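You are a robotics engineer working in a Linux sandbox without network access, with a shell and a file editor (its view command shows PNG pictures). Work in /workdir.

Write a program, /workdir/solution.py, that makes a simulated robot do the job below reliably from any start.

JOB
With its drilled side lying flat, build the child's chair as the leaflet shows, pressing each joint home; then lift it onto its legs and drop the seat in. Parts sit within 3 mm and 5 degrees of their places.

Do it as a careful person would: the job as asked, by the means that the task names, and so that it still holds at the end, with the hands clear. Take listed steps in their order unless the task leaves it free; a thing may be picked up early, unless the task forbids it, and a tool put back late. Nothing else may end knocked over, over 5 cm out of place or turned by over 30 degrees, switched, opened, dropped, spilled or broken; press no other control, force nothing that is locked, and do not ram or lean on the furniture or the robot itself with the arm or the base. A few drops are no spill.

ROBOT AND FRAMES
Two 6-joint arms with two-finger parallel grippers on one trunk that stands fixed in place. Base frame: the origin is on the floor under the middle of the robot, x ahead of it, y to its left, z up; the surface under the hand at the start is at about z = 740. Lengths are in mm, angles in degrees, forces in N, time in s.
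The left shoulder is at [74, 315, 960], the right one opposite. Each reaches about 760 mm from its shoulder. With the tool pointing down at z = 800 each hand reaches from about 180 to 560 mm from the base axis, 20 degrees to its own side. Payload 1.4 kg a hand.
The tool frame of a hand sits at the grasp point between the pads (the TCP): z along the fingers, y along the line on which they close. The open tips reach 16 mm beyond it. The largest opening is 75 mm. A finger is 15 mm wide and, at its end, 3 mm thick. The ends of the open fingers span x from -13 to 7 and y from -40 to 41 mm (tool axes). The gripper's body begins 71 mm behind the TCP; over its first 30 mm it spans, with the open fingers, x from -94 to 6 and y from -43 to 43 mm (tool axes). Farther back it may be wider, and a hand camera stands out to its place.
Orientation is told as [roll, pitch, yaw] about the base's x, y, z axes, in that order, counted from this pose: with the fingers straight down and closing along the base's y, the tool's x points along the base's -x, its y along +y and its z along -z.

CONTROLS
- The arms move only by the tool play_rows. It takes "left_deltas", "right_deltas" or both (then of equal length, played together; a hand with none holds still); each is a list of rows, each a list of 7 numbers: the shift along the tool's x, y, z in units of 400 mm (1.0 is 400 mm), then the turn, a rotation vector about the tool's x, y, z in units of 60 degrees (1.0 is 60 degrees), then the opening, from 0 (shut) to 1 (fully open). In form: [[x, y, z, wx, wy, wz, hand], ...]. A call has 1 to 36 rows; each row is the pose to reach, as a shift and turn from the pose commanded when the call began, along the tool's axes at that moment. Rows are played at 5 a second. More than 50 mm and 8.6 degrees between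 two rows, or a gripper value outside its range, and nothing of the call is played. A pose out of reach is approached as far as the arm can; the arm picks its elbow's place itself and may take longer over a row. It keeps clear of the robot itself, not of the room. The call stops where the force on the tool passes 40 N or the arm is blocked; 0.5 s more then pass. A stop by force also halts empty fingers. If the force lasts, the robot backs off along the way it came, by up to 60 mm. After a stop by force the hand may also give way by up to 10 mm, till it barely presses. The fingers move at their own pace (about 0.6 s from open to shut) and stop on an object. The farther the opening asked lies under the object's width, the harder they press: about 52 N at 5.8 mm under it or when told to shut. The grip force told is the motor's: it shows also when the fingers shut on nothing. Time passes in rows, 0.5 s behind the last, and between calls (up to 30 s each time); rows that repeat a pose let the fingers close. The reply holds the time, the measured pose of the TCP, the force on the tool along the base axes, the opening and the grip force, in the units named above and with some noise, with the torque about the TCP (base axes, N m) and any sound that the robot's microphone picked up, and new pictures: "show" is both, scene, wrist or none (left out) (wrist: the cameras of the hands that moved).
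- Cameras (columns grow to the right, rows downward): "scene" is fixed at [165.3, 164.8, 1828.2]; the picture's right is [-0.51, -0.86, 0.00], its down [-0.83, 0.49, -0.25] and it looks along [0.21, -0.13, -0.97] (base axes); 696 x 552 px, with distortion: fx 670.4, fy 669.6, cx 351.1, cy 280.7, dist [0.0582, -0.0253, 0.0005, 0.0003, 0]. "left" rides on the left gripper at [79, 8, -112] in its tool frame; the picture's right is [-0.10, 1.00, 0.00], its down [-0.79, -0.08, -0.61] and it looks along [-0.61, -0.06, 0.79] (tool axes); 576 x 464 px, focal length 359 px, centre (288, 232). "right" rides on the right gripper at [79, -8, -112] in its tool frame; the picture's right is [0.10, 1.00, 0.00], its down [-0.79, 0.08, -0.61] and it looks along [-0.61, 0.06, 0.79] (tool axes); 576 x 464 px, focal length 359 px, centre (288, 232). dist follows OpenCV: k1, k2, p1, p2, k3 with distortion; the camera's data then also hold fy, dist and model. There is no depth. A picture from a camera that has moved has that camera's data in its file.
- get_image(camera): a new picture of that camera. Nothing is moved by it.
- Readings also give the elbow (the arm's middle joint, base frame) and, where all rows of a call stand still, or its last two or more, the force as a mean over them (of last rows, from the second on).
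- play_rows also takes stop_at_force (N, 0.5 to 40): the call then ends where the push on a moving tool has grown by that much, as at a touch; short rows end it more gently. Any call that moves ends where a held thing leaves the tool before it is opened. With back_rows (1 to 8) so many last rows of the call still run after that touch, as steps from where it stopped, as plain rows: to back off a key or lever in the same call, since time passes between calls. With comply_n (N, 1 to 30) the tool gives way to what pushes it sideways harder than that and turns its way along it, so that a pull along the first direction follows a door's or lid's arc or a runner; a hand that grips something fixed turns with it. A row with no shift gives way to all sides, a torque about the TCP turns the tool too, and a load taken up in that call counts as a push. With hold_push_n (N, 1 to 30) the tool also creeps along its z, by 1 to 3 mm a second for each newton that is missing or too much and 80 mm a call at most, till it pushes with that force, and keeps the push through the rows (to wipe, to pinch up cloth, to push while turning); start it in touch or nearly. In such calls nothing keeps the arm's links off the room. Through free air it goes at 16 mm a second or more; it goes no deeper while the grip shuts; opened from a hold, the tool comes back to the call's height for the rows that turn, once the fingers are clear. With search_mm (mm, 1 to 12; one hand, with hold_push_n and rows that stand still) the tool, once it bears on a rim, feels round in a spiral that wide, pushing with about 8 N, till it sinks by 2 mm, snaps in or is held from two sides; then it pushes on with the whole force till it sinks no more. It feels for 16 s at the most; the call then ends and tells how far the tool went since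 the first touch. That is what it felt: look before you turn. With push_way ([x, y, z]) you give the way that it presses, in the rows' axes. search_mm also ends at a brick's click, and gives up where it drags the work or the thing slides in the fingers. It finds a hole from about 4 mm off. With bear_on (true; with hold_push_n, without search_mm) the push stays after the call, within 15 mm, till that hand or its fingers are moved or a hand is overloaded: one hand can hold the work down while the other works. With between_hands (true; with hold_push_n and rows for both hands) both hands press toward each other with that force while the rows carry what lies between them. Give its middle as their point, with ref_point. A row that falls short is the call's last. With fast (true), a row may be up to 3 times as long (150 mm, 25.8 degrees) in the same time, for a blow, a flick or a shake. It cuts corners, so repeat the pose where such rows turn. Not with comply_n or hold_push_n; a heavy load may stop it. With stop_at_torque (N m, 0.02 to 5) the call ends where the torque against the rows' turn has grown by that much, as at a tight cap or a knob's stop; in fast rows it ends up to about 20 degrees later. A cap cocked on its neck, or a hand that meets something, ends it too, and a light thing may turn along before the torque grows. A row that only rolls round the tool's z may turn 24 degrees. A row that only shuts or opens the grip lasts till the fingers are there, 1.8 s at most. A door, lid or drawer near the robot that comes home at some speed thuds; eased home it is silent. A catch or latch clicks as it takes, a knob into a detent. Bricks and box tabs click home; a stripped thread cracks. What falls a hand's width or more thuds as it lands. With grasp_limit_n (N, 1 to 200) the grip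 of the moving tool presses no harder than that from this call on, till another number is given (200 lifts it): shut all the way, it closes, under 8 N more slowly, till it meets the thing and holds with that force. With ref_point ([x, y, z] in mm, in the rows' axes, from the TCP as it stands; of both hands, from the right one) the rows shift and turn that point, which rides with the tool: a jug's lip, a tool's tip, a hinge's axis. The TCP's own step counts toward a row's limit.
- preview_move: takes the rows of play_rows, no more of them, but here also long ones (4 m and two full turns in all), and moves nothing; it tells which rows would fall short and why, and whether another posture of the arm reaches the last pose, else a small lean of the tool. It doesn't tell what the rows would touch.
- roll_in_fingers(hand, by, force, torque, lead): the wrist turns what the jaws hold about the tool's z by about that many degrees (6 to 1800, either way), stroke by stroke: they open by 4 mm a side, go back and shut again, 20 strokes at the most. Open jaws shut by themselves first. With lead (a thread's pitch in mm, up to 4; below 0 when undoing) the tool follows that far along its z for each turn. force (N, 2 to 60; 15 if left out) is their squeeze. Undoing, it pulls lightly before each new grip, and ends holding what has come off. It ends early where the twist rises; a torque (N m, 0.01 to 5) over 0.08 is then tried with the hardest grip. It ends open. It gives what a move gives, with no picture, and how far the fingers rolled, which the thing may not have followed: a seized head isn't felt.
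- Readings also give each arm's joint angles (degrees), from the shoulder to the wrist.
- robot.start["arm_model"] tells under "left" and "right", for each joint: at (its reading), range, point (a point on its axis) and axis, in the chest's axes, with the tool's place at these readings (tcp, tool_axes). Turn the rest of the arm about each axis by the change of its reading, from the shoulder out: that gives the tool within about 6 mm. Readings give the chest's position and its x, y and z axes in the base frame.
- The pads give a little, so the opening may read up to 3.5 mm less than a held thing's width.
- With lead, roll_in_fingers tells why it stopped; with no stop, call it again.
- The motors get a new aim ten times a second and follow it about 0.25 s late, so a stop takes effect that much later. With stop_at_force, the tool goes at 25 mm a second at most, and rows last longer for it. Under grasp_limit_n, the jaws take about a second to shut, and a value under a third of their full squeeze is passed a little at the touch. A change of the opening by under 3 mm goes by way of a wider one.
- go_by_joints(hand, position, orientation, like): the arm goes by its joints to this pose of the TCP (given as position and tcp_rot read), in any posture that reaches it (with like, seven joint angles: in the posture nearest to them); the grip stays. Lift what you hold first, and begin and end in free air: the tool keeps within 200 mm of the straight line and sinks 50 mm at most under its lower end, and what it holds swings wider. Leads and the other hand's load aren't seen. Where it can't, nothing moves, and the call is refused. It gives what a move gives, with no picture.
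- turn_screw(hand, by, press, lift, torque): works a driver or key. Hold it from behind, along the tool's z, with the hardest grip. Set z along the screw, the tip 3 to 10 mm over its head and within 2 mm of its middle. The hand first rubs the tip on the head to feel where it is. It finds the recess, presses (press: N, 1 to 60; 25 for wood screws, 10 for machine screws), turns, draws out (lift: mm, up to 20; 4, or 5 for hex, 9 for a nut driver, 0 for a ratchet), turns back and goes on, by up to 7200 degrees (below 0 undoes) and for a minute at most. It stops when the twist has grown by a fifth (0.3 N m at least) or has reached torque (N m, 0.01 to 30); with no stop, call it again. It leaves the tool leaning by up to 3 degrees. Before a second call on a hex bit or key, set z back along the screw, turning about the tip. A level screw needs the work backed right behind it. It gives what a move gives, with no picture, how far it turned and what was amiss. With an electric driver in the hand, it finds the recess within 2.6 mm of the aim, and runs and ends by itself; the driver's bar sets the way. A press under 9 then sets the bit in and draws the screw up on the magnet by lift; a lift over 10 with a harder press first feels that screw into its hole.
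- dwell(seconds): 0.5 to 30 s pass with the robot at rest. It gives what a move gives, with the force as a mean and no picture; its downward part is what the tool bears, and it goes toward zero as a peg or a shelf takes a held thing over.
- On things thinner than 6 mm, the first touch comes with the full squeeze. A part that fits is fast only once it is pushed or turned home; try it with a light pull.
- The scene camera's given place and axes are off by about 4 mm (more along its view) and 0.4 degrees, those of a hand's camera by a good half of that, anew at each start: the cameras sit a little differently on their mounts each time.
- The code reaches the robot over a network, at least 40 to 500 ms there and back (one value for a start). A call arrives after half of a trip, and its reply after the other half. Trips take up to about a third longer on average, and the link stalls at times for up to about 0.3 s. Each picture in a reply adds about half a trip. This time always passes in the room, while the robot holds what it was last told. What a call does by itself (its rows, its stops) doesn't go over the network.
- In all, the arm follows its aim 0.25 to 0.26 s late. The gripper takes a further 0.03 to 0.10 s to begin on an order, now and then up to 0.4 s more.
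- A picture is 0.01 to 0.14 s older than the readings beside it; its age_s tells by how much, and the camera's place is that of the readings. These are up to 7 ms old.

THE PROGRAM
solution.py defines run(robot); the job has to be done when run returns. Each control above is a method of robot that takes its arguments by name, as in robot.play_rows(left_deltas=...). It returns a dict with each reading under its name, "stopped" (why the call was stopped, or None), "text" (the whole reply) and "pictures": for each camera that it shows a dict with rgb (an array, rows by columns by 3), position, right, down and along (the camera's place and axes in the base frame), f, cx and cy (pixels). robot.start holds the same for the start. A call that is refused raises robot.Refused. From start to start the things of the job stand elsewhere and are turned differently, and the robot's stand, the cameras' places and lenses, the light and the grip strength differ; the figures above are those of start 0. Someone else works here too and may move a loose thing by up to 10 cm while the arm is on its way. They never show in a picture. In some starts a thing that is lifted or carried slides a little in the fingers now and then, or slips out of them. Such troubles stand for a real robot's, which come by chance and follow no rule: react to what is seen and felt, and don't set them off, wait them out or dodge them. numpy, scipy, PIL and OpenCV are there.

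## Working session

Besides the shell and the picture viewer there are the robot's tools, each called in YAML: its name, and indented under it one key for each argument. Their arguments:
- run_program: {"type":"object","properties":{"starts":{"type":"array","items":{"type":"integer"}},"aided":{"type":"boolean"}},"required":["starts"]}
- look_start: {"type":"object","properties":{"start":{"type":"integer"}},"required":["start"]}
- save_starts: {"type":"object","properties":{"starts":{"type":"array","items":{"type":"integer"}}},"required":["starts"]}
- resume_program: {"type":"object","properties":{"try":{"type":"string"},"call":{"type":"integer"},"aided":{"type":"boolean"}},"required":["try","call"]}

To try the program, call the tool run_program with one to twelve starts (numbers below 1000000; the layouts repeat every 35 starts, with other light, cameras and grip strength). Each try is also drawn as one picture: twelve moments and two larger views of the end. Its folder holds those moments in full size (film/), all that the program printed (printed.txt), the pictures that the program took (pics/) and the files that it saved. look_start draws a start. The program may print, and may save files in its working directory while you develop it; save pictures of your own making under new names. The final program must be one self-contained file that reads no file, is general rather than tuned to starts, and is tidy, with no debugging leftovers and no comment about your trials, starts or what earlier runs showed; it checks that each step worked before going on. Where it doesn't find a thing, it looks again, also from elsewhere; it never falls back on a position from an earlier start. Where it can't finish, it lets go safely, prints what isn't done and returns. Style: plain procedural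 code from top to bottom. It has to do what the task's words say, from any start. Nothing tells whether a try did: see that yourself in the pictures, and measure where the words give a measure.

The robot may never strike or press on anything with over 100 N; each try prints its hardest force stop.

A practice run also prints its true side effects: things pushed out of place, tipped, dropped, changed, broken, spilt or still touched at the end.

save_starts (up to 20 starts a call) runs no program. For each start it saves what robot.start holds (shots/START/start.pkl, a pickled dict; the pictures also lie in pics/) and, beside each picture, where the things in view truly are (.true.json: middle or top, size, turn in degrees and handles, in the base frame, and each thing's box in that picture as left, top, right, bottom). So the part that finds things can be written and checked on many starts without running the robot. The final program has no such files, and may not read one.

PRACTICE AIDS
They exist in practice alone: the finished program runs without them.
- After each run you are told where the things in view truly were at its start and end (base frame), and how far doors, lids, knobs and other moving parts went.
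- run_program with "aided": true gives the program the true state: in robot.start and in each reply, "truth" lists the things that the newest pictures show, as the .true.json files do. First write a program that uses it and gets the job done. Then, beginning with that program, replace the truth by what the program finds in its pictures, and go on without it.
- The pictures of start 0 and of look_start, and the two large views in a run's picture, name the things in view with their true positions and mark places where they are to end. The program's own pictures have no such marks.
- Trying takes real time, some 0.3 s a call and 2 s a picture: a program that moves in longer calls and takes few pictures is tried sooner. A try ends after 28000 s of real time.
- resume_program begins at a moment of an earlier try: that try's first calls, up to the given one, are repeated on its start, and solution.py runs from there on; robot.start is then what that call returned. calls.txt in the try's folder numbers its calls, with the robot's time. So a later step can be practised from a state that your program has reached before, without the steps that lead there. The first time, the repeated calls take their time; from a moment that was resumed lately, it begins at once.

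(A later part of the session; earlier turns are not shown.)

```bash
cd /workdir && cp /tmp/final_031.py solution.py && cat src/d_vision.py
```

```text
# ---------------------------------------------------------------- seeing

FINGER_EDGES = np.array([[(7, 2.93, 9.2), (7, 6.51, -10.82)], [(7, 9.23, -18.48), (7, 21.17, -46.93)],
                         [(-44.2, 1.48, -30.29), (-26.27, 0.25, -10.71)]])
FINGER_SHADOW = 18
SEARCH_STAGES = (((1.3, 7), (0.5, 5)), ((0.6, 5), (0.25, 4), (0.1, 3)))


def above(x, limit, softness):
    return 0.5 + 0.5 * np.tanh((x - limit) / softness)


def sorted_pixels(camera, rgb):
    """Sorts the pixels by their colour relative to the green mat's."""
    logs = np.log(cv2.GaussianBlur(rgb.astype(np.float32), (0, 0), 0.9) + 6)
    tones = np.dstack([logs.mean(2), logs[..., 0] - logs[..., 1], logs[..., 1] - logs[..., 2]])
    lens, few = LENSES[camera], tones[::3, ::3].reshape(-1, 3)
    if lens["mat"] is None:
        green = few[(few[:, 2] - few[:, 1] > 0.22) & (few[:, 2] > -0.02)]
    else:
        green = few[(np.abs(few - lens["mat"]) < (0.7, 0.05, 0.06)).all(1)]
    if len(green) > 1500 or lens["mat"] is None:
        lens["mat"] = np.r_[np.percentile(green[:, 0], 60), np.median(green[:, 1:], axis=0)]
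    light, red, yellow = np.moveaxis(tones - lens["mat"].astype(np.float32), 2, 0)
    mat = (1 - above(red, 0.085, 0.04)) * above(light, -1.05, 0.15)
    pale = above(red + yellow, 0.23, 0.06) * (1 - mat) * above(light, -0.95, 0.15)
    dark = (1 - mat) * (1 - pale) * above(-light, 0.5, 0.15)
    dull = np.maximum(dark, 0.55 * (1 - mat) * (1 - pale) * above(-light, -0.15, 0.15))
    wood = pale * above(red + yellow, 0.37, 0.04)
    return {"rgb": rgb, "kinds": np.dstack([1 - mat, dark, pale, wood, dull]), "green": (mat > 0.5) & (np.abs(yellow) < 0.1)}


def make_view(camera, picture):
    view = {"camera": camera, "f": np.array([picture["f"], picture.get("fy", picture["f"])]),
            "dist": picture.get("dist", np.zeros(5)), "centre": np.array([picture["cx"], picture["cy"]]) - 0.5,
            "T": where(camera + " camera"), **sorted_pixels(camera, picture["rgb"])}
    rows, columns = view["rgb"].shape[:2]
    pixels = np.dstack(np.meshgrid(np.arange(3.5, columns, 8), np.arange(3.5, rows, 8)))
    rays = np.dstack([(pixels - view["centre"]) / view["f"], np.ones(pixels.shape[:2])])
    rays[..., :2] += (pixels - project(view, rays)) / view["f"]
    robot = present_arm("left") + present_arm("right") + [(np.eye(4), TRUNK)]
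    met = np.isfinite(cast(robot, view["T"][:3, 3], rays.reshape(-1, 3) @ view["T"][:3, :3].T)[0])
    view["hidden"] = cv2.resize(grown(met.reshape(rays.shape[:2]), 1).astype(np.uint8), (columns, rows)) > 0
    return view


def project(view, points):
    x, y = points[..., 0] / points[..., 2], points[..., 1] / points[..., 2]
    k1, k2, p1, p2, k3 = view["dist"]
    r = x * x + y * y
    s = 1 + r * (k1 + r * (k2 + r * k3)) + BELIEF["mean"][LENSES[view["camera"]]["at"]][0]
    return view["centre"] + view["f"] * np.stack([x * s + 2 * p1 * x * y + p2 * (r + 2 * x * x),
                                                  y * s + p1 * (r + 2 * y * y) + 2 * p2 * x * y], -1)


def in_picture(view, points):
    ahead = (points[..., 2] > 60) & (np.abs(points[..., :2]).max(-1) < points[..., 2])
    pixels = project(view, np.where(ahead[..., None], points, 1))
    return ahead & (pixels > 5).all(-1) & (pixels < np.array(view["rgb"].shape[1::-1]) - 6).all(-1), pixels


def sample(image, pixels):
    return cv2.remap(image, pixels.astype(np.float32), None, cv2.INTER_LINEAR, borderMode=cv2.BORDER_REPLICATE)


def cast(shapes, eye, rays):
    """For each ray: at what multiple of its length it first meets a solid, and that solid's colour."""
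    depth, colour = np.full(len(rays), np.inf), np.full(len(rays), MAT)
    units = rays / np.linalg.norm(rays, axis=1)[:, None]
    for T, solids in shapes:
        local_eye = apply(inv(T), eye)
        for s in solids:
            to = apply(T, s["middle"]) - eye
            beside = to @ to - s["radius"] ** 2
            near = np.flatnonzero(units @ to > np.sqrt(beside)) if beside > 0 else np.arange(len(rays))
            rate = (s["planes"][:, :3] @ T[:3, :3].T) @ rays[near].T + 1e-12
            t = -(s["planes"][:, :3] @ local_eye + s["planes"][:, 3])[:, None] / rate
            enter, leave = np.where(rate < 0, t, -np.inf).max(0), np.where(rate > 0, t, np.inf).min(0)
            hit = (enter < leave) & (enter > 0) & (enter < depth[near])
            depth[near[hit]], colour[near[hit]] = enter[hit], s["colour"]
    return depth, colour


def edge_points(name, eye, focal):
    """Rows of point, direction, colour and weight along the edges of a thing that face the eye.
    A dark face that is seen edge on mirrors what is behind it, so its edges are left out."""
    rows = []
    for s in THINGS[name]["solids"]:
        if s["colour"] == OTHER:
            continue
        heights = (s["planes"][:, :3] @ eye + s["planes"][:, 3])[s["edges"][:, 2:]]
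        facing = (heights > 0).sum(1) * ~((heights > 0) & (heights < 12) & (s["colour"] == DARK)).any(1)
        p, q = s["corners"][s["edges"][(facing == 1) | (facing == 2) & (len(s["planes"]) == 6), :2].T]
        length = np.linalg.norm(q - p, axis=1)
        pixels = length * focal / np.maximum(np.linalg.norm((p + q) / 2 - eye, axis=1), 120)
        counts = (pixels / np.clip(pixels / 12, 3, 7)).astype(int) + 1
        k = np.repeat(np.arange(len(p)), counts)
        t = (np.arange(len(k)) - (np.cumsum(counts) - counts)[k] + 0.5) / counts[k]
        t /= t + (1 - t) * np.clip(np.linalg.norm(q - eye, axis=1) / np.linalg.norm(p - eye, axis=1), 0.4, 2.5)[k]
        rows.append(np.c_[p[k] + t[:, None] * (q - p)[k], ((q - p) / length[:, None])[k], np.full(len(k), s["colour"]),
                          (np.minimum(pixels / 8, np.sqrt(pixels / 8)) / counts)[k]])
    return np.vstack(rows)


def outline(view, names):
    """The points of these things at which the picture should show a change of colour."""
    camera = where(view["camera"] + " camera")
    rows = []
    for k, name in enumerate(names):
        M = inv(camera) @ where(name)
        E = edge_points(name, inv(M)[:3, 3], view["f"][0])
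        if is_dowel(name) and THINGS[name]["parent"] in ARMS:
            E = E[apply(THINGS[name]["T"], E[:, :3])[:, 2] > FINGER_SHADOW]
        rows.append(np.c_[apply(M, E[:, :3]), E[:, 3:6] @ M[:3, :3].T, E[:, 6:], np.full(len(E), k)])
    E = np.vstack(rows)
    E = E[in_picture(view, E[:, :3])[0]]
    X = E[:, :3]
    pixels = project(view, X)
    normals = (project(view, X + E[:, 3:6]) - pixels)[:, ::-1] * (1, -1)
    normals /= np.linalg.norm(normals, axis=1)[:, None] + 1e-9
    aside = np.pad(normals, ((0, 0), (0, 1))) * X[:, 2:] / view["f"][0]
    rays = np.vstack([X + k * aside for k in (0, -3, -0.2, 0.2, 3, -6, 6)]) @ camera[:3, :3].T
    shapes = [(where(n), THINGS[n]["solids"]) for n in bodies() if n != "room"] + present_arm("left") + present_arm("right")
    depth, colour = (a.reshape(7, -1) for a in cast(shapes, camera[:3, 3], rays))
    own = colour == E[:, 6]
    beyond = np.where(own[2], colour[3], colour[2])
    good = ((depth[0] > 1 - 0.5 / X[:, 2]) & (colour[1] == colour[2]) & (colour[3] == colour[4]) & (own[2] != own[3])
            & (colour != OTHER).all(0) & ((E[:, 6] != CARD) | (beyond == MAT)))
    normals[own[3]] *= -1
    kind = np.where(E[:, 6] == DARK, 4, np.where(beyond == CARD, 3, 2))
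    found = {"X": X, "pixels": pixels, "normals": normals, "kind": kind, "weight": E[:, 7], "owner": E[:, 8].astype(int)}
    return {key: value[good] for key, value in found.items()}


def pixel_rates(view, X, ways):
    """How far points move in the picture, along the given ways, with a small motion in the camera's frame."""
    g = np.c_[ways, -(ways * X[:, :2]).sum(1) / X[:, 2]] * view["f"][0] / X[:, 2:]
    return np.c_[g, np.cross(X, g)]


def find_edges(view, pixels, normals, kind, reach):
    """How far along each normal the colour kind ends, and whether such an end was found."""
    t = np.arange(-2 * reach - 8, 2 * reach + 9) / 2
    lines = pixels[:, None] + t[:, None] * normals[:, None]
    along, each = (normals[:, ::-1] * (1, -1))[:, None], np.arange(len(pixels))
    own = sample(view["kinds"], lines)[each, :, kind]
    rgb = view["rgb"].astype(np.float32)
    rgb = np.mean([sample(rgb, lines + k * along) for k in (-1.5, -0.5, 0.5, 1.5)], axis=0)
    fit = own[:, 3:-13] * (1 - own[:, 13:-3])
    slope = np.linalg.norm(rgb[:, 10:-6] - rgb[:, 6:-10], axis=2)
    slope = np.minimum(slope / (slope * (fit > 0.3) + 1e-3).max(1)[:, None], 1)
    best = (np.minimum(fit, 0.5) * (0.5 + slope) * (1 - 0.3 * (t[8:-8] / reach) ** 2)).argmax(1)
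    around = rgb[each[:, None], best[:, None] + np.arange(17)]
    change = around[:, 12:15].mean(1) - around[:, 2:5].mean(1)
    steep = np.einsum("ntc,nc->nt", around[:, 4:-2] - around[:, 2:-4], change)
    steep = np.maximum(steep - 0.3 * steep.max(1)[:, None], 0)
    return t[best + 8] + steep @ np.arange(-2.5, 3, 0.5) / (steep.sum(1) + 1e-9), fit[each, best] > 0.3


def rough_match(view, line, root, unsure, stages):
    """Tries random changes of the unknowns, root @ z, and gives the z whose outline fits best."""
    some = np.argsort(RANDOM.random(len(unsure)) / np.minimum(unsure, 5) ** 2)[:220]
    X, pixels, normals, kind, owner, weight = (line[key][some] for key in ("X", "pixels", "normals", "kind", "owner", "weight"))
    motion = root[:-3].reshape(-1, 6, root.shape[1])[owner]
    rates = np.stack([np.einsum("ni,nij->jn", pixel_rates(view, X, np.tile(way, (len(X), 1))), motion)
                      for way in np.eye(2)], -1)
    best, each = np.zeros((1, root.shape[1])), np.arange(len(X))
    for width, step in stages:
        tries = np.repeat(best, 1500 // len(best), axis=0)
        tries = np.vstack([best, tries + width * RANDOM.normal(size=tries.shape) * RANDOM.uniform(0.2, 1.3, (len(tries), 1))])
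        at = pixels + np.tensordot(tries, rates, 1)
        inside, outside = (sample(view["kinds"], at + s * step * normals)[:, each, kind] for s in (-1, 1))
        best = tries[np.argsort(-(inside * (1 - outside)) @ weight)[:12]]
    return best[0]


def match(view, names):
    """Fits the unknowns to a picture. Gives the new mean and covariance, for each thing in sight the
    share of its outline that was found, and the things that took a random search. The belief is left as it was."""
    prior, cov = BELIEF["mean"].copy(), BELIEF["cov"]
    camera, lens = view["camera"] + " camera", LENSES[view["camera"]]["at"]
    result, rough = (prior, cov, {}), []
    for round_ in range(9):
        line = outline(view, names)
        n = len(line["X"])
        if n < 6:
            break
        into, own = adjoint(inv(where(camera))), sensitivity(camera)
        G = np.vstack([into @ (sensitivity(name) - own) for name in names] + [np.eye(len(prior))[lens]])
        S = G @ cov @ G.T
        A = np.zeros((n, len(G)))
        A[np.arange(n)[:, None], 6 * line["owner"][:, None] + np.arange(6)] = pixel_rates(view, line["X"], line["normals"])
        A[:, -3:] = np.c_[((line["pixels"] - view["centre"]) * line["normals"]).sum(1), line["kind"] == 4, line["kind"] < 4]
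        unsure = np.sqrt(((A @ S) * A).sum(1))
        if round_ == 0:
            reach = int(np.clip(3 * np.sort(unsure)[-4] + 2, 4, 14))
            rough = [name for k, name in enumerate(names) if (unsure[line["owner"] == k] > 5).sum() > 3]
        if rough and round_ < 2:
            values, vectors = np.linalg.eigh(S)
            values, vectors = values[values > 1e-11], vectors[:, values > 1e-11]
            z = rough_match(view, line, vectors * np.sqrt(values), unsure, SEARCH_STAGES[round_])
            BELIEF["mean"] = BELIEF["mean"] + cov @ G.T @ (vectors / np.sqrt(values)) @ z
            continue
        offsets, found = find_edges(view, line["pixels"], line["normals"], line["kind"], reach)
        offsets -= A[:, -2:] @ BELIEF["mean"][lens][1:]
        misfit, total = offsets, offsets + A @ G @ (BELIEF["mean"] - prior)
        noise = np.hypot(0.45, 0.15 * view["f"][0] / line["X"][:, 2])
        for k in range(8):
            w = found * line["weight"] / noise ** 2 / (1 + (misfit / np.maximum(reach / 1.5 ** k, 1.5 * noise)) ** 2) ** 2
            H = A.T @ (A * w[:, None])
            gain = np.linalg.inv(np.eye(len(S)) + H @ S)
            pull = gain @ (A.T @ (w * total))
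            misfit = total - A @ S @ pull
        BELIEF["mean"] = prior + cov @ G.T @ pull
        hits = found & (np.abs(misfit) < 2.5 * noise)
        result = (BELIEF["mean"], cov - cov @ G.T @ gain @ H @ G @ cov,
                  {name: np.r_[hits[line["owner"] == k], 1, 1].mean() for k, name in enumerate(names) if (line["owner"] == k).sum() >= 6})
        moved = np.percentile(np.abs(offsets - misfit), 98)
        if reach <= 4 and moved < 2:
            break
        reach = int(np.clip(2 * moved, max(reach // 2, 3), reach))
    BELIEF["mean"] = prior
    return *result, rough


def best_match(view, names):
    """Tries again where a fit that hangs on chance leaves something unexplained."""
    fits = [match(view, names)]
    while len(fits) < 3 and any(fits[-1][2].get(name, 0) < 0.75 for name in fits[-1][3]):
        fits.append(match(view, names))
    return max(fits, key=lambda fit: sum(share - 0.5 for share in fit[2].values()))[:3]


def adopt(mean, cov):
    BELIEF.update(mean=mean, cov=(cov + cov.T) / 2)
    for thing in THINGS.values():
        thing["T"] = thing["T"] @ twist(mean[thing["at"]])
        mean[thing["at"]] = 0


def track(view, names=None):
    """Learns from the things that the picture shows about where they are expected.
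    Gives the share of each one's outline that was found."""
    names, shares = names or parts_known(), {}
    while names:
        mean, cov, seen = best_match(view, names)
        shares.update(seen)
        poor = [name for name in seen if seen[name] < 0.5]
        if all(is_dowel(name) and THINGS[name]["parent"] not in ARMS for name in poor) and len(poor) < len(seen):
            adopt(mean, cov)
            break
        names = [name for name in seen if name not in poor and not (is_dowel(name) and THINGS[name]["parent"] in poor)]
    view["T"] = where(view["camera"] + " camera")
    for name in shares:
        THINGS[name]["suspect"] |= shares[name] < 0.15 and THINGS[name]["parent"] is None
    trace_view(view, shares)  #DEV
    return shares


def sight_fingers(view):
    """Finds how a hand's camera sits on its mount from the outline of the fingers."""
    hand = view["camera"]
    prior, cov, at = BELIEF["mean"].copy(), BELIEF["cov"], THINGS[hand + " camera"]["at"]
    lines = np.array([(np.linspace(a, b, 12)[::s] + (0, ARMS[hand]["gap"] / 2, 0)) * (1, s, 1)
                      for s in (-1, 1) for a, b in FINGER_EDGES])
    for reach in (18, 12, 8, 5, 3, 3):
        X = apply(inv(where(hand + " camera")) @ where(hand), lines)
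        pixels = project(view, X)
        normals = np.repeat((pixels[:, -1] - pixels[:, 0])[:, ::-1] * (1, -1), 12, axis=0)
        normals /= np.linalg.norm(normals, axis=1)[:, None]
        offsets, found = find_edges(view, pixels.reshape(-1, 2), normals, np.zeros(len(normals), int), reach)
        A = -pixel_rates(view, X.reshape(-1, 3), normals)[found]
        noise = np.diag(0.6 * (1 + (offsets[found] * 4 / reach) ** 2))
        gain = cov[:, at] @ A.T @ np.linalg.inv(A @ cov[at, at] @ A.T + noise)
        BELIEF["mean"] = prior + gain @ (offsets[found] + A @ BELIEF["mean"][at])
    if (found & (np.abs(offsets) < 0.7)).sum() >= 30:
        adopt(BELIEF["mean"], cov - gain @ A @ cov[at])
        return True
    BELIEF["mean"] = prior
    return False
```

```bash
cd /workdir && cat src/g_handle.py
```

```text
# ---------------------------------------------------------------- choosing a grasp

WOOD = 5.4e-6
SPARE, LEAST_SPARE = 17, 9
NO_PLAN = {"cost": np.inf}
ALONG_PADS = np.array([1, 0, 1, 0, 1, 0])
SLIDE = spread((2.5, 0.3, 2.5), (0.5, 1.5, 0.5))


def cheapest_first(options):
    return sorted((option for option in options if option[0] < np.inf), key=lambda option: option[0])


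def strain(hand, T, centre=None, weight=0):
    """A cost that grows as a pose, with a weight at a centre in the tool's frame, nears the end of the arm's reach."""
    q = inverse(hand, inv(THINGS[hand + " base"]["T"]) @ T) - BELIEF["mean"][ARMS[hand]["at"]][:6]
    free = leeway(q)
    if weight > 2 and free > 0:
        if overload(hand, q, centre, weight) > 1 or wrench(hand, q, centre, weight) > 200:
            return np.inf
        free = min(free, leeway(q - sag(hand, q, centre, weight)) + 2 * DEG)
    return np.inf if free < 3 * DEG else max(0, 1 - free / (25 * DEG)) ** 2


def crowding(hand, T, around, opening):
    """A cost that grows as the arm comes near the obstacles."""
    room = clearance(hand, joints_for(hand, T), around, 22, opening=opening)
    return np.inf if room < 8 else 2 * (1 - room / 22) ** 2


def exits(T):
    """Directions along the pads in which open fingers may leave a grasp: back along the tool, or more upward."""
    upward = UP - T[2, 1] * T[:3, 1]
    ways = np.array([up * upward - (1 - up) * T[:3, 2] for up in (0, 0.3, 0.6, 0.9)])
    return ways / np.linalg.norm(ways, axis=1)[:, None]


def drawn_back(hand, T):
    """A pose within reach to which the hand can leave a grasp, or None."""
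    return next((P for P in (shift(*way * 50) @ T for way in exits(T)) if strain(hand, P) < 1), None)


def way_out(hand, T, around, opening):
    options = []
    for k, way in enumerate(exits(T)):
        poses = [shift(*way * s) @ T for s in np.linspace(0, 50, 5)[1:]]
        costs = [min(strain(hand, P) + 4 * crowding(hand, P, around, opening), 20) for P in poses]
        options.append((0.1 * k + np.mean(costs), way))
    return cheapest_first(options)[0][1]


def clear_of_arm(hand, name, T, tool):
    links = arm_shapes(hand, inverse(hand, tool), 0)[1:4]
    return gap_between(placed(links), placed([(T @ S, solids) for S, solids in cargo(name)]), 20) >= 20


def choose(hands, name, grasps, stations, rises):
    """The best way to hold a thing at each of several stations and to raise it there. A grasp is a cost,
    a tool pose in the thing's frame and a width; a station lists costs and poses that would do for the thing."""
    options, load, (centre, weight) = [], placed(cargo(name)), heft(name)
    for hand, (cost, G, width) in itertools.product(hands, grasps):
        ranked, cost = [], cost + 0.5 * JOB["setbacks"] * RANDOM.random()
        for station, rise in zip(stations, np.broadcast_to(rises, len(stations))):
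            reached = []
            for c, T in cheapest_first((c + strain(hand, T @ G), T) for c, T in station):
                tools = [T @ G, shift(0, 0, rise) @ T @ G, drawn_back(hand, T @ G)]
                c += strain(hand, tools[1], apply(inv(G), centre), weight)
                reached.append((np.inf if tools[2] is None else c, T, tools))
            ranked.append(cheapest_first(reached))
            if not ranked[-1]:
                break
        else:
            if gap_between(placed([(G, LINKS[6])]), load, 8) >= 8 and gap_between(placed(fingers(G, width + SPARE)), load, 5) >= 5:
                options += [(cost + risk + sum(poses[0][0] for poses in ranked), ranked,
                             {"name": name, "hand": hand, "G": G, "width": width, "spare": spare, "poses": []})
                            for risk, spare in ((0, SPARE), (1.5, LEAST_SPARE))]
    best, around = NO_PLAN, {hand: obstacles(hand, name, parked=True) for hand in hands}
    for bound, ranked, plan in cheapest_first(options):
        for poses in ranked:
            bound -= poses[0][0]
            least, chosen = best["cost"] - bound, None
            for cost, T, tools in poses:
                for P, share in zip(tools, (1, 0.5, 0.5)):
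                    if cost < least:
                        cost += share * crowding(plan["hand"], P, around[plan["hand"]], plan["width"] + plan["spare"])
                if cost < least and clear_of_arm(plan["hand"], name, T, tools[0]):
                    least, chosen = cost, T
            if chosen is None:
                break
            bound += least
            plan["poses"].append(chosen)
        else:
            best = dict(plan, cost=bound)
    return best


def headroom(hand, T, burden):
    """How far to raise a load from the table: 40 mm, unless the wrist comes to its end before."""
    return next((z for z in range(40, 20, -4) if strain(hand, shift(0, 0, z) @ T, *burden) < np.inf), 20)


def has_way(plan):
    """Whether the arm has a free way from a plan's second station to the first with the thing, and on to its rest without."""
    name, hand, G = plan["name"], plan["hand"], plan["G"]
    (centre, weight), end = heft(name), plan["poses"][0]
    burden = apply(inv(G), centre), weight
    start, goal = (joints_for(hand, shift(0, 0, headroom(hand, T @ G, burden)) @ T @ G) for T in plan["poses"][:2])
    note('way?', 'plan', hand, float(plan['cost']), G[:3, 2], G[:3, 3], start / DEG, goal / DEG)  #DEV
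    if not find_way(hand, start, goal, obstacles(hand, name, parked=True), [(inv(G) @ S, solids) for S, solids in cargo(name)],
                    burden, plan["width"]):
        return False
    around = obstacles(hand, name, parked=True, more=[(end @ S, solids) for S, solids in cargo(name)])
    opening = plan["width"] + plan["spare"]
    start = joints_for(hand, shift(*way_out(hand, end @ G, around, opening) * 50) @ end @ G)
    return bool(find_way(hand, np.clip(start, LOW, HIGH), REST[hand], around, [], NO_BURDEN, opening))


def heft(carrier):
    """The centre of mass and the weight of the wood that rides on a hand or a part."""
    pieces = [(apply(T, s["middle"]), np.ptp(s["corners"], axis=0).prod() * WOOD) for T, solids in cargo(carrier) for s in solids]
    if not pieces:
        raise Mishap(f"{carrier} is not found")
    centres, weights = zip(*pieces)
    return np.average(centres, axis=0, weights=weights), sum(weights)


def on_table(points, margin):
    ring = np.array([S[:2, 0] * margin for S in turns(8)])
    cells = np.clip((points[:, None, :2] + ring - GRID[0, 0]) / 2, 0, np.array(GRID.shape[:2]) - 1).astype(int)
    return JOB["table"][tuple(cells.T)].all()


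def free_spots(name, spots, gap):
    """Those of the poses at which a thing rests safely on the table, this far from all else and with nothing over it."""
    around, load, centre = obstacles("right", name, parked=True), cargo(name), heft(name)[0]
    for T in spots:
        if on_table(apply(T, [centre]), 50) and all(
                gap_between(placed([(shift(0, 0, z) @ T @ S, s) for S, s in load]), around, gap) >= gap for z in (0, 45)):
            yield T


# ---------------------------------------------------------------- handling


def support_of(name):
    """The thing on the table that carries this one."""
    while THINGS[name]["parent"] in THINGS:
        name = THINGS[name]["parent"]
    return name


def missed(name):
    THINGS[support_of(name)]["suspect"] = True
    return Mishap(f"{name} is not where it was")


def grasp(robot, plan):
    """Takes hold of a thing as planned. Gives the hand."""
    if plan is NO_PLAN:
        raise Mishap("no arm gets at the part")
    name, hand, G, width = (plan[key] for key in ("name", "hand", "G", "width"))
    note('plan', name, hand, float(plan["cost"]), plan["spare"], G[:3, 2], G[:3, 3], *[(joints_for(hand, T @ G) / DEG).round() for T in plan["poses"]])  #DEV
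    arm = ARMS[hand]
    park(robot, PARTNER[hand])
    arm.update(opening=min(width + plan["spare"], 75), spare=plan["spare"])
    way = way_out(hand, where(name) @ G, obstacles(hand, parked=True), arm["opening"])
    reply = travel(robot, hand, joints_for(hand, shift(*way * 50) @ where(name) @ G), "wrist")
    loosen(support_of(name), lying(3, 1))
    if not sees(view_in(reply, hand), name):
        raise missed(name)
    if not sees(view_in(ease(robot, hand, shift(*way * min(3 * width, 38)) @ where(name) @ G, "wrist", 0.8), hand), name):
        raise missed(name)
    note('doubt', doubt(name, hand, apply(where(name), G[:3, 3])))  #DEV
    if doubt(name, hand, apply(where(name), G[:3, 3])).max() > 2:
        track(picture(robot, "scene"))
        note('doubt2', doubt(name, hand, apply(where(name), G[:3, 3])))  #DEV
        if doubt(name, hand, apply(where(name), G[:3, 3])).max() > 2 and not JOB["setbacks"]:
            THINGS[support_of(name)]["suspect"] = True
            raise Mishap(f"too little of {name} is in sight")
    for _ in range(3):
        ease(robot, hand, where(name) @ G, learn=0.4)
        if not 1.2 + width / 20 < apart(where(hand), where(name) @ G)[0] < 7:
            break
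    if apart(where(hand), where(name) @ G)[0] > 5:
        raise missed(name)
    set_jaws(robot, hand, 0)
    note('grasped', name, arm['gap'], truth(name))  #DEV
    if not width - 4.5 < arm["gap"] < width + 3:
        if is_dowel(name) and arm["gap"] < 3 and JOB["setbacks"]:
            attach(name, None)
        raise missed(name)
    arm.update({"holds": name, "width": arm["gap"], "empty bias": arm["bias"], "source": (THINGS[name]["parent"], THINGS[name]["T"])})
    attach(name, hand)
    loosen(name, spread((0.4, 1.2, 0.4), 1.5), where(hand))
    return hand


def is_heavy(hand):
    return ARMS[hand]["burden"][1] > 1.5


def settle(hand, G):
    """The pads bring a light thing to their middle and turn it flat against themselves."""
    name = ARMS[hand]["holds"]
    put(name, twist(untwist(THINGS[name]["T"] @ G) * ALONG_PADS) @ inv(G), np.zeros(6), hand)
    loosen(name, spread((1.5, 0.1, 1.5), (0.2, 1.5, 0.2)), where(hand))


def check_hold(hand, view):
    """Feels whether the hand still holds its thing, and sees how that sits in the fingers.
    Whether a dowel has slid shows only from the side."""
    name = ARMS[hand]["holds"]
    feel_hold(hand)
    shares = track(view)
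    if shares.get(name, 1) < 0.6 and (not is_dowel(name) or view["camera"] == PARTNER[hand]):
        cov, was, fits = BELIEF["cov"].copy(), THINGS[name]["T"], []
        loosen(name, spread((6, 0.5, 6), (2, 7, 2)) * (1 if is_heavy(hand) else ALONG_PADS), where(hand))
        for turn in (0, 12, -12, 24, -24, 36, -36) if view["camera"] == PARTNER[hand] else (0,):
            THINGS[name]["T"] = pose(rot(1, turn * DEG)) @ was
            fits.append((best_match(view, [name])[2].get(name, 0) - 0.25 * bool(turn), THINGS[name]["T"]))
            if fits[-1][0] > 0.7:
                break
        share, THINGS[name]["T"] = max(fits, key=lambda fit: fit[0])
        if share > shares[name] + 0.2:
            note('SLID', name, [round(fit[0], 2) for fit in fits])  #DEV
            return track(view)
        note('NOT SLID', name)  #DEV
        BELIEF["cov"], THINGS[name]["T"] = cov, was
    return shares


def lift(robot, hand, height):
    """Raises what a hand holds, drawing it out first if something overhangs it."""
    name = ARMS[hand]["holds"]
    ARMS[hand]["burden"], gripped = heft(hand), inv(THINGS[name]["T"])[:3, 3]
    if ARMS[hand]["source"][0] is None and not rides_on("upper", "lower"):
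        draws = [shift(way * s, 0, 2) for s in range(0, 80, 8) for way in (-1, 1)]
        clear = next(free_spots(name, [D @ where(name) for D in draws], 5), where(name))
        if apart(clear, where(name))[0] > 5:
            ease(robot, hand, clear @ inv(THINGS[name]["T"]))
    check_hold(hand, view_in(glide(robot, hand, shift(0, 0, height) @ where(hand), "wrist", 8), hand))
    note('lifted', truth(name), where(hand)[:3, 3], ARMS[hand]['force'], ARMS[hand]['burden'], apply(THINGS[name]["T"], gripped))  #DEV
    if ARMS[hand]["burden"][1] > 6 and apply(THINGS[name]["T"], gripped)[2] > 6:
        raise Mishap("the chair has slid toward the fingertips")


def release(robot, hand, onto, spare=None, way=None):
    """Lets go of a thing that now rests on another, or on the table, and draws back."""
    arm = ARMS[hand]
    name, heavy = arm["holds"], is_heavy(hand)
    attach(name, onto)
    arm.update(holds=None, burden=NO_BURDEN, bias=arm["empty bias"])
    if heavy:
        ease(robot, hand, where(hand))
    set_jaws(robot, hand, arm["width"] + (spare or arm["spare"] + 1))
    loosen(name, spread(1, 1))
    return draw_back(robot, hand, way)


def draw_back(robot, hand, way=None):
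    if way is None:
        way = way_out(hand, where(hand), obstacles(hand, parked=True), ARMS[hand]["opening"])
    return glide(robot, hand, shift(*way * 50) @ where(hand), "wrist", 9)


def holding_at(hand, base, S):
    """The tool's pose at which what it holds has the pose S in the frame of base."""
    return where(base) @ S @ inv(THINGS[ARMS[hand]["holds"]]["T"])


def offsets(name, base, S, points):
    """How far points of a thing are from where the pose S in the frame of base has them."""
    return apply(inv(where(base)) @ where(name), points) - apply(S, points)


def watch(robot, hand, points, swerve=0.0):
    """A view of points of what a hand holds, from the other hand if that can have one."""
    points = apply(where(ARMS[hand]["holds"]), points)
    return look_at(robot, PARTNER[hand], points, 190 + np.ptp(points, axis=0).max() / 2, swerve, 35 * DEG) or picture(robot, "scene")


def bring_near(robot, hand, base, S, watched=None):
    """Carries what a hand holds to the pose S in the frame of base. Gives the camera that watches these points of it.
    A dowel is watched only if it looks amiss."""
    name, watcher = ARMS[hand]["holds"], None
    reply = travel(robot, hand, joints_for(hand, holding_at(hand, base, S)), "wrist")
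    loosen(name, SLIDE * (0.3 if is_dowel(name) else 1), where(hand))
    loosen(support_of(base), lying(3, 1))
    shares = check_hold(hand, view_in(reply, hand))
    if is_dowel(name) and shares.get(name, 1) < 0.45:
        note('AMISS', shares[name])  #DEV
        loosen(name, SLIDE, where(hand))
        watched = [(0, 0, -20)]
    if watched is not None:
        view = watch(robot, hand, watched)
        watcher = view["camera"]
        shares.update(check_hold(hand, view))
    if shares.get(base, 1) < 0.4:
        raise missed(base)
    return watcher


def line_up(robot, hand, base, S, tips, watcher, axes=(0, 1)):
    """Moves what a hand holds till its points tips are seen where the pose S has them, along these axes of base.
    Tells whether they are near enough."""
    name = ARMS[hand]["holds"]
    for k in range(5):
        if leeway(joints_for(hand, holding_at(hand, base, S))) < -3 * DEG:
            raise Mishap(f"the {hand} arm cannot bring {name} to its place")
        reply = ease(robot, hand, holding_at(hand, base, S), "wrist", 0.7)
        feel_hold(hand)
        track(view_in(reply, hand))
        if watcher:
            check_hold(hand, picture(robot, watcher))
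        note('look', offsets(name, base, S, tips).ravel(), doubt(name, base, apply(where(name), tips[0])), truth(name), truth(base))  #DEV
        off = np.linalg.norm(offsets(name, base, S, tips)[:, axes], axis=1).max()
        if off < 0.9 + 0.15 * k:
            break
    return off < 3.5 and doubt(name, base, apply(where(name), tips[0]))[:2].max() < 4


def mate(robot, hand, base, S, tips, depth, watched=None):
    """Lowers what a hand holds to the pose S in the frame of base. Its points tips engage this far above that."""
    def sink(height):
        ease(robot, hand, holding_at(hand, base, shift(0, 0, height) @ S), pace=5)
        note('entered', offsets(name, base, S, tips).ravel(), truth(name))  #DEV
        return offsets(name, base, S, tips)[:, 2].mean()

    def astray():
        """Whether it has gone down beside its place."""
        if watcher and np.linalg.norm(offsets(name, base, S, tips)[:, :2].mean(0)) > 3.5:
            loosen(support_of(base), lying(3, 1))
            check_hold(hand, picture(robot, watcher))
            note('ASTRAY?', offsets(name, base, S, tips).ravel())  #DEV
        return np.linalg.norm(offsets(name, base, S, tips)[:, :2].mean(0)) > 8

    name = ARMS[hand]["holds"]
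    watcher = bring_near(robot, hand, base, shift(0, 0, depth + 22) @ S, watched)
    for attempt in range(4):
        if attempt:
            note('AGAIN', name)  #DEV
            glide(robot, hand, holding_at(hand, base, shift(0, 0, depth + 10) @ S))
            loosen(name, SLIDE, where(hand))
            loosen(support_of(base), lying(3, 1))
            view = watch(robot, hand, tips if watched is None else watched, (0, 0.6, -0.6)[attempt - 1])
            watcher = view["camera"]
            check_hold(hand, view)
        if not line_up(robot, hand, base, shift(0, 0, depth + 5) @ S, tips, watcher):
            continue
        left = sink(depth - 10)
        if left > depth - 3:
            note('STIR')  #DEV
            touching = holding_at(hand, base, shift(0, 0, min(left, depth + 3) - 1.5) @ S)
            stir(robot, hand, touching, apply(where(name), tips).mean(0), 4.5 + attempt)
            left = sink(depth - 10)
        for height in (-2, -5):
            if 2 < left < depth - 1.5:
                left = sink(max(height, left - 18))
        if left < depth - 9 and not astray():
            return
    raise Mishap(f"{name} does not go home")


def snap_home(robot, hand, point, forces):
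    """Presses harder and harder till a joint is heard to snap."""
    for force in forces:
        if not HEARD["snap"]:
            press(robot, hand, point, force)
    return HEARD["snap"]


def set_down(robot, hand, T):
    """Lays what a hand holds on the table at the pose T."""
    name = ARMS[hand]["holds"]
    height = headroom(hand, holding_at(hand, None, T), ARMS[hand]["burden"])
    reply = travel(robot, hand, joints_for(hand, holding_at(hand, None, shift(0, 0, height) @ T)), "wrist")
    loosen(name, spread((2.5, 0.3, 2.5), 2), where(hand))
    check_hold(hand, view_in(reply, hand))
    note('hover', untwist(inv(T) @ where(name)) / spread(1, 1), truth(name))  #DEV
    ease(robot, hand, holding_at(hand, None, shift(0, 0, 20) @ T), learn=0.7)
    ease(robot, hand, holding_at(hand, None, T))
    note('down', untwist(inv(T) @ where(name)) / spread(1, 1), truth(name))  #DEV
    if np.dot(apart(where(name), T), (1, 150)) > 35:
        raise Mishap(f"{name} does not come down on the table")
    reply = release(robot, hand, None)
    put(name, T, lying(4, 2))
    if not sees(view_in(reply, hand), name):
        raise missed(name)


def carry(robot, plan):
    """Takes a thing from its plan's second station to the first, on the table."""
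    hand = grasp(robot, plan)
    lift(robot, hand, headroom(hand, where(hand), heft(hand)))
    set_down(robot, hand, plan["poses"][0])


def lay_handier(robot, name, spots, plan_laying, plan_from, gain=0.8):
    """Lays a thing at the one of these spots from which it is best taken further, if that is enough of a gain."""
    layings = (plan_laying(name, spot) for spot in spots)
    layings = list(itertools.islice((plan for plan in layings if plan is not NO_PLAN), 70))
    least = min((plan["cost"] for plan in layings), default=0)
    then = plan_from([(0.5 * (plan["cost"] - least), plan["poses"][0]) for plan in layings])
    if then["cost"] < plan_from([(0, where(name))])["cost"] - gain:
        laying = min(layings, key=lambda plan: apart(plan["poses"][0], then["poses"][1])[0])
        if name.startswith("rail") or has_way(laying):
            carry(robot, laying)
```

```bash
cd /workdir && cat src/c_belief.py; cat dev/t4.py dev/off.py dev/trace.py dev/e14.py dev/full.py dev/sum.sh
```

```text
# ---------------------------------------------------------------- what is known

THINGS = {}
ARMS = {}
LENSES = {}
BELIEF = {"mean": np.zeros(0), "cov": np.zeros((0, 0))}
NO_BURDEN = (np.zeros(3), 0.0)
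WOBBLE = np.array([0.06, 0.04, 0.05, 0.12, 0.1, 0.1]) * DEG


def spread(mm, degrees):
    return np.r_[np.broadcast_to(mm, 3), np.broadcast_to(degrees, 3) * DEG]


def lying(mm, degrees):
    return spread((mm, mm, 0.1), (0.03, 0.03, degrees))


def add_unknowns(sigma):
    n = len(BELIEF["mean"])
    BELIEF["mean"] = np.pad(BELIEF["mean"], (0, len(sigma)))
    BELIEF["cov"] = np.pad(BELIEF["cov"], (0, len(sigma)))
    BELIEF["cov"][n:, n:] = np.diag(np.square(sigma))
    return slice(n, n + len(sigma))


def true_joints(hand, q, slack=0.0):
    return q + error_terms(hand, q, slack) @ BELIEF["mean"][ARMS[hand]["at"]]


def where(name):
    """The pose in the base frame of a thing, a hand or a camera."""
    if name is None:
        return np.eye(4)
    if name in ARMS:
        arm = ARMS[name]
        return where(name + " base") @ forward(name, arm["q"] + arm["terms"] @ BELIEF["mean"][arm["at"]])
    thing = THINGS[name]
    return where(thing["parent"]) @ thing["T"] @ twist(BELIEF["mean"][thing["at"]])


def sensitivity(name):
    """How a pose moves, about the base's origin, with each unknown."""
    if name is None:
        return np.zeros((6, len(BELIEF["mean"])))
    if name in ARMS:
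        arm = ARMS[name]
        J = sensitivity(name + " base")
        frames = chain(name, arm["q"] + arm["terms"] @ BELIEF["mean"][arm["at"]])
        J[:, arm["at"]] += adjoint(where(name + " base")) @ screws(frames) @ arm["terms"]
        return J
    J = sensitivity(THINGS[name]["parent"])
    J[:, THINGS[name]["at"]] += adjoint(where(name))
    return J


def loosen(name, sigma, frame=None):
    """Allows for an unknown motion of a thing, along and about the axes of a frame."""
    T, at = where(name), THINGS[name]["at"]
    A = adjoint(inv(T) @ (shift(*T[:3, 3]) if frame is None else frame)) * sigma
    BELIEF["cov"][at, at] += A @ A.T


def put(name, T, sigma, parent=None, solids=()):
    """Enters a thing at a pose relative to its parent, forgetting where it was."""
    if name not in THINGS:
        THINGS[name] = {"at": add_unknowns(np.zeros(6)), "solids": solids}
    at = THINGS[name]["at"]
    THINGS[name].update(T=T, parent=parent, lost=False, suspect=False)
    BELIEF["mean"][at] = BELIEF["cov"][at] = BELIEF["cov"][:, at] = 0
    loosen(name, sigma)


def attach(name, parent):
    """From now on the thing moves with this parent."""
    T, thing = where(name), THINGS[name]
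    A = adjoint(inv(T)) @ (sensitivity(name) - sensitivity(parent))
    BELIEF["cov"][thing["at"]] = A @ BELIEF["cov"]
    BELIEF["cov"][:, thing["at"]] = BELIEF["cov"] @ A.T
    thing.update(T=inv(where(parent)) @ T, parent=parent)


def relabel(name, S):
    """Turns the frame of a symmetric thing within the thing."""
    A, at = adjoint(inv(S)), THINGS[name]["at"]
    BELIEF["cov"][at] = A @ BELIEF["cov"][at]
    BELIEF["cov"][:, at] = BELIEF["cov"][:, at] @ A.T
    THINGS[name]["T"] = THINGS[name]["T"] @ S


def doubt(name, other, point):
    """The standard deviations of a point of one thing relative to another, along the base's axes."""
    J = (adjoint(shift(*-point)) @ (sensitivity(name) - sensitivity(other)))[:3]
    return np.sqrt(np.abs(np.diag(J @ BELIEF["cov"] @ J.T)))


def rides_on(name, carrier):
    while name in THINGS and name != carrier:
        name = THINGS[name]["parent"]
    return name == carrier


def is_dowel(name):
    return THINGS[name]["solids"] is DOWEL


def bodies():
    return [name for name, thing in THINGS.items() if thing["solids"] and not thing["lost"]]


def parts_known():
    return [name for name in bodies() if THINGS[name]["solids"][0]["colour"] != OTHER]


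def arm_shapes(hand, q, gap):
    """The (pose, solids) pairs of an arm at these true joint angles; the gripper's body comes first."""
    base = where(hand + " base")
    frames = [base @ T for T in chain(hand, q)]
    return [(frames[k], LINKS[k]) for k in (6, 3, 2, 1)] + fingers(frames[6], gap)


def present_arm(hand):
    arm = ARMS[hand]
    return arm_shapes(hand, arm["q"] + arm["terms"] @ BELIEF["mean"][arm["at"]], arm["gap"])


def joints_for(hand, T):
    """The joint readings at which the tool truly has this pose."""
    q = inverse(hand, inv(where(hand + " base")) @ T)
    return 2 * q - true_joints(hand, q)


def read_pose(reply, hand):
    R = Rotation.from_euler("xyz", reply[hand + "_tcp_rot"], degrees=True).as_matrix()
    return pose(R @ rot(1, np.pi), reply[hand + "_position"])


def take_readings(reply):
    for hand, arm in ARMS.items():
        q = inverse(hand, read_pose(reply, hand))
        moved = q - arm["q"]
        keep = np.exp(-np.abs(moved).max() / (15 * DEG)) * (0.8 if np.abs(moved).max() > 0.3 * DEG else 0.97)
        last = slice(arm["at"].stop - 6, arm["at"].stop)
        BELIEF["mean"][last] *= keep
        BELIEF["cov"][last] *= keep
        BELIEF["cov"][:, last] *= keep
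        BELIEF["cov"][last, last] += np.diag(WOBBLE ** 2) * (1 - keep ** 2)
        slack = np.clip(arm["slack"] - moved / (0.13 * DEG), -1, 1)
        arm.update(q=q, slack=slack, terms=error_terms(hand, q, slack), gap=reply[hand + "_finger_gap"],
                   force=np.array(reply.get(hand + "_mean force", reply[hand + "_force"])))


def begin_belief(start):
    scene = start["pictures"]["scene"]
    axes = Rotation.from_matrix(np.transpose([scene["right"], scene["down"], scene["along"]])).as_matrix()
    put("scene camera", pose(axes, scene["position"]), spread(5, 0.4))
    put("trunk", np.eye(4), np.zeros(6), solids=TRUNK)
    for hand in SIDE:
        q = inverse(hand, read_pose(start, hand))
        sigma = np.r_[1, 1, 1, 2.5, 2.5, 2.5, 0, 0.06, 0.06, 0.4, 0.4, 0.4, [0.08] * 6, [0.25] * 6] * DEG
        at = add_unknowns(np.r_[sigma, WOBBLE])
        BELIEF["mean"][at][12:18] = np.array([0.13, 0, 0, 0.1, 0.05, 0.05]) * DEG
        ARMS[hand] = {"at": at, "q": q, "aim": q, "slack": np.zeros(6), "bias": np.zeros(6), "opening": 75.0,
                      "holds": None, "adrift": False, "burden": NO_BURDEN}
        put(hand + " base", np.eye(4), np.zeros(6))
        loosen(hand + " base", spread(6, (0.5, 0.5, 0.1)), shift(*shoulder(hand)))
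    take_readings(start)
    for hand in SIDE:
        put(hand + " camera", camera_mount(hand), spread(2.3, 0.15), hand)
    for camera in ("scene", "left", "right"):
        LENSES[camera] = {"at": add_unknowns([0.002, 0.4, 0.3]), "mat": None}


exec(open('/workdir/dev/off.py').read())
os.makedirs('/tmp/t4',exist_ok=True); os.chdir('/tmp/t4')
for s in sys.argv[1:]:
    fresh(); t0=time.time(); start,out=pickle.load(open(f'/workdir/runs/{s}/survey.pkl','rb')); DEV['truth']=sum([r.get('truth',[]) for r in out],[])
    begin_belief(start); conclude(digest(start,out)); print(s,time.time()-t0)
    for n in parts_known():
        if 'dowel' not in n or n=='dowel 0': print('  ',where(n)[:2,3],round(heading(where(n))/DEG),truth(n)[:85])
import os; os.environ["OMP_NUM_THREADS"]=os.environ["OPENBLAS_NUM_THREADS"]="1"
import glob,pickle,sys,time
exec(''.join(open(f).read() for f in sorted(glob.glob('/workdir/src/[a-y]_*.py')))+open('/workdir/dev/trace.py').read())
def fresh():
    THINGS.clear(); ARMS.clear(); LENSES.clear(); BELIEF.update(mean=np.zeros(0),cov=np.zeros((0,0)))
import pickle as _pk, time as _time
DEV={'n':0,'log':[],'draw':True,'out':None,'t':0}
np.set_printoptions(precision=2,suppress=True,linewidth=220)
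def note(*a):
    if DEV['out'] is None: DEV['out']=open('notes.txt','w',buffering=1)
    print(f"[{DEV['t']:.0f}s c{len(DEV['log'])}]",*[(round(float(x),2) if isinstance(x,(float,np.floating)) else x) for x in a],file=DEV['out'])
def trace_view(view,shares):
    DEV['n']+=1
    note('  view',DEV['n'],view['camera'],len(shares),' '.join(f'{k}:{v:.2f}' for k,v in shares.items() if (v<.7 and THINGS[k]['parent']!='tray') or THINGS[k]['parent'] in ARMS))
    if not DEV['draw']: return
    names=[n for n in bodies() if THINGS[n]['solids'][0]['colour']!=OTHER]
    im=cv2.resize((255*(view['rgb']/255)**.7).astype('u1'),None,fx=1.5,fy=1.5,interpolation=cv2.INTER_CUBIC)[...,::-1].copy()
    if names:
        l=outline(view,names)
        if len(l['X']):
            t,g=find_edges(view,l['pixels'],l['normals'],l['kind'],3)
            for p,ok in zip(l['pixels'],g&(abs(t)<1.5)): cv2.circle(im,tuple(int(x) for x in (((p+.5)*1.5-.5)*16)),14,(0,255,0) if ok else (0,0,255),-1,cv2.LINE_AA,4)
    cv2.imwrite(f"v{DEV['n']:03d}_{view['camera']}.jpg",im,[cv2.IMWRITE_JPEG_QUALITY,85])
def dump_state():
    return _pk.dumps(({k:{a:b for a,b in v.items() if a!='solids'} for k,v in THINGS.items()},{k:solid_key(v['solids']) for k,v in THINGS.items()},ARMS,LENSES,BELIEF,globals().get('JOB')))
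def _named(): return dict(FRAME=FRAME,DOWEL=DOWEL,TRAY=TRAY,SEAT=SEAT,TRUNK=TRUNK,SEAT_STAND=SEAT_STAND,**{f'R{w}':v for w,v in RAILS.items()})
def solid_key(s):
    for k,v in _named().items():
        if s is v: return k
    return s
def load_state(b):
    t,s,a,l,be,j=_pk.loads(b); THINGS.clear(); THINGS.update(t); ARMS.update({h:dict({'adrift':False,'spare':17},**v) for h,v in a.items()}); LENSES.update(l); BELIEF.update(be)
    if j is not None: JOB.update(j)
    for k in t: THINGS[k]['solids']=_named()[s[k]] if isinstance(s[k],str) else s[k]
def checkpoint(tag=''):
    note('CHECKPOINT',tag); open(f"state{len(DEV['log']):04d}.pkl",'wb').write(dump_state())
class Logged:
    def __init__(s,r): s.r=r; s.start=r.start; s.Refused=r.Refused
    def __getattr__(s,k):
        def f(**kw):
            r=getattr(s.r,k)(**kw); DEV['t']=r.get('time',DEV['t']); DEV['log'].append((k,kw,{a:b for a,b in r.items() if a!='pictures'}))
            if r.get('truth'): DEV['truth']=r['truth']
            ex=[l for l in r['text'].split('\n') if not l.startswith(('time','left_','right_','chest','left joints','right joints','stops so far'))]
            if ex and k!='get_image': note('   >>',' | '.join(ex))
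            return r
        return f
def truth(name):
    T=where(name); key={'dowel':'dowel','lower':'left side','upper':'right side','seat':'drop-in','tray':'zzz'}.get(name.split()[0]) or {36:'pine',18:'thin',48:'wide'}[RAIL_WIDTHS[int(name[-1])]]
    c=[t for t in DEV.get('truth',[]) if key in t['name']]
    if not c: return '|-'
    t=min(c,key=lambda t:np.linalg.norm(t['centre']-T[:3,3]))
    if np.linalg.norm(t['centre']-T[:3,3])>30 and ' ' in name: return '|-'
    return f"|{name} T{[int(x) for x in t['centre']]} y{t['yaw']:.0f} t{t['tilt']} d{(T[:3,3]-t['centre']).round(1)}"
def resume(robot,path):
    load_state(open('/workdir/runs/'+path,'rb').read()); take_readings(robot.start)
def main(robot):
    begin_belief(robot.start); replies=[]
    for joints in SURVEY:
        rows = {hand: list(rows_along(hand, [ARMS[hand]["aim"], np.array(q) * DEG], 44)) for hand, q in zip(SIDE, joints)}
        replies.append(play(robot, {hand: aims + aims[-1:] * SETTLING_ROWS for hand, aims in rows.items()}, "both"))
    _pk.dump((robot.start, replies), open('survey.pkl', 'wb'))
main = run
#!/bin/bash
for d in /workdir/runs/$1_*; do echo "== $(basename $d)"; grep -E "AMISS|AGAIN|heard.*pop|STIR|SLID|SETBACK|ASTRAY|Trace|Error|>> stop|thud|found again|seat pushed|pressed|wall|REVIEW \['" $d/notes.txt | cut -c1-${2:-170}; done
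```

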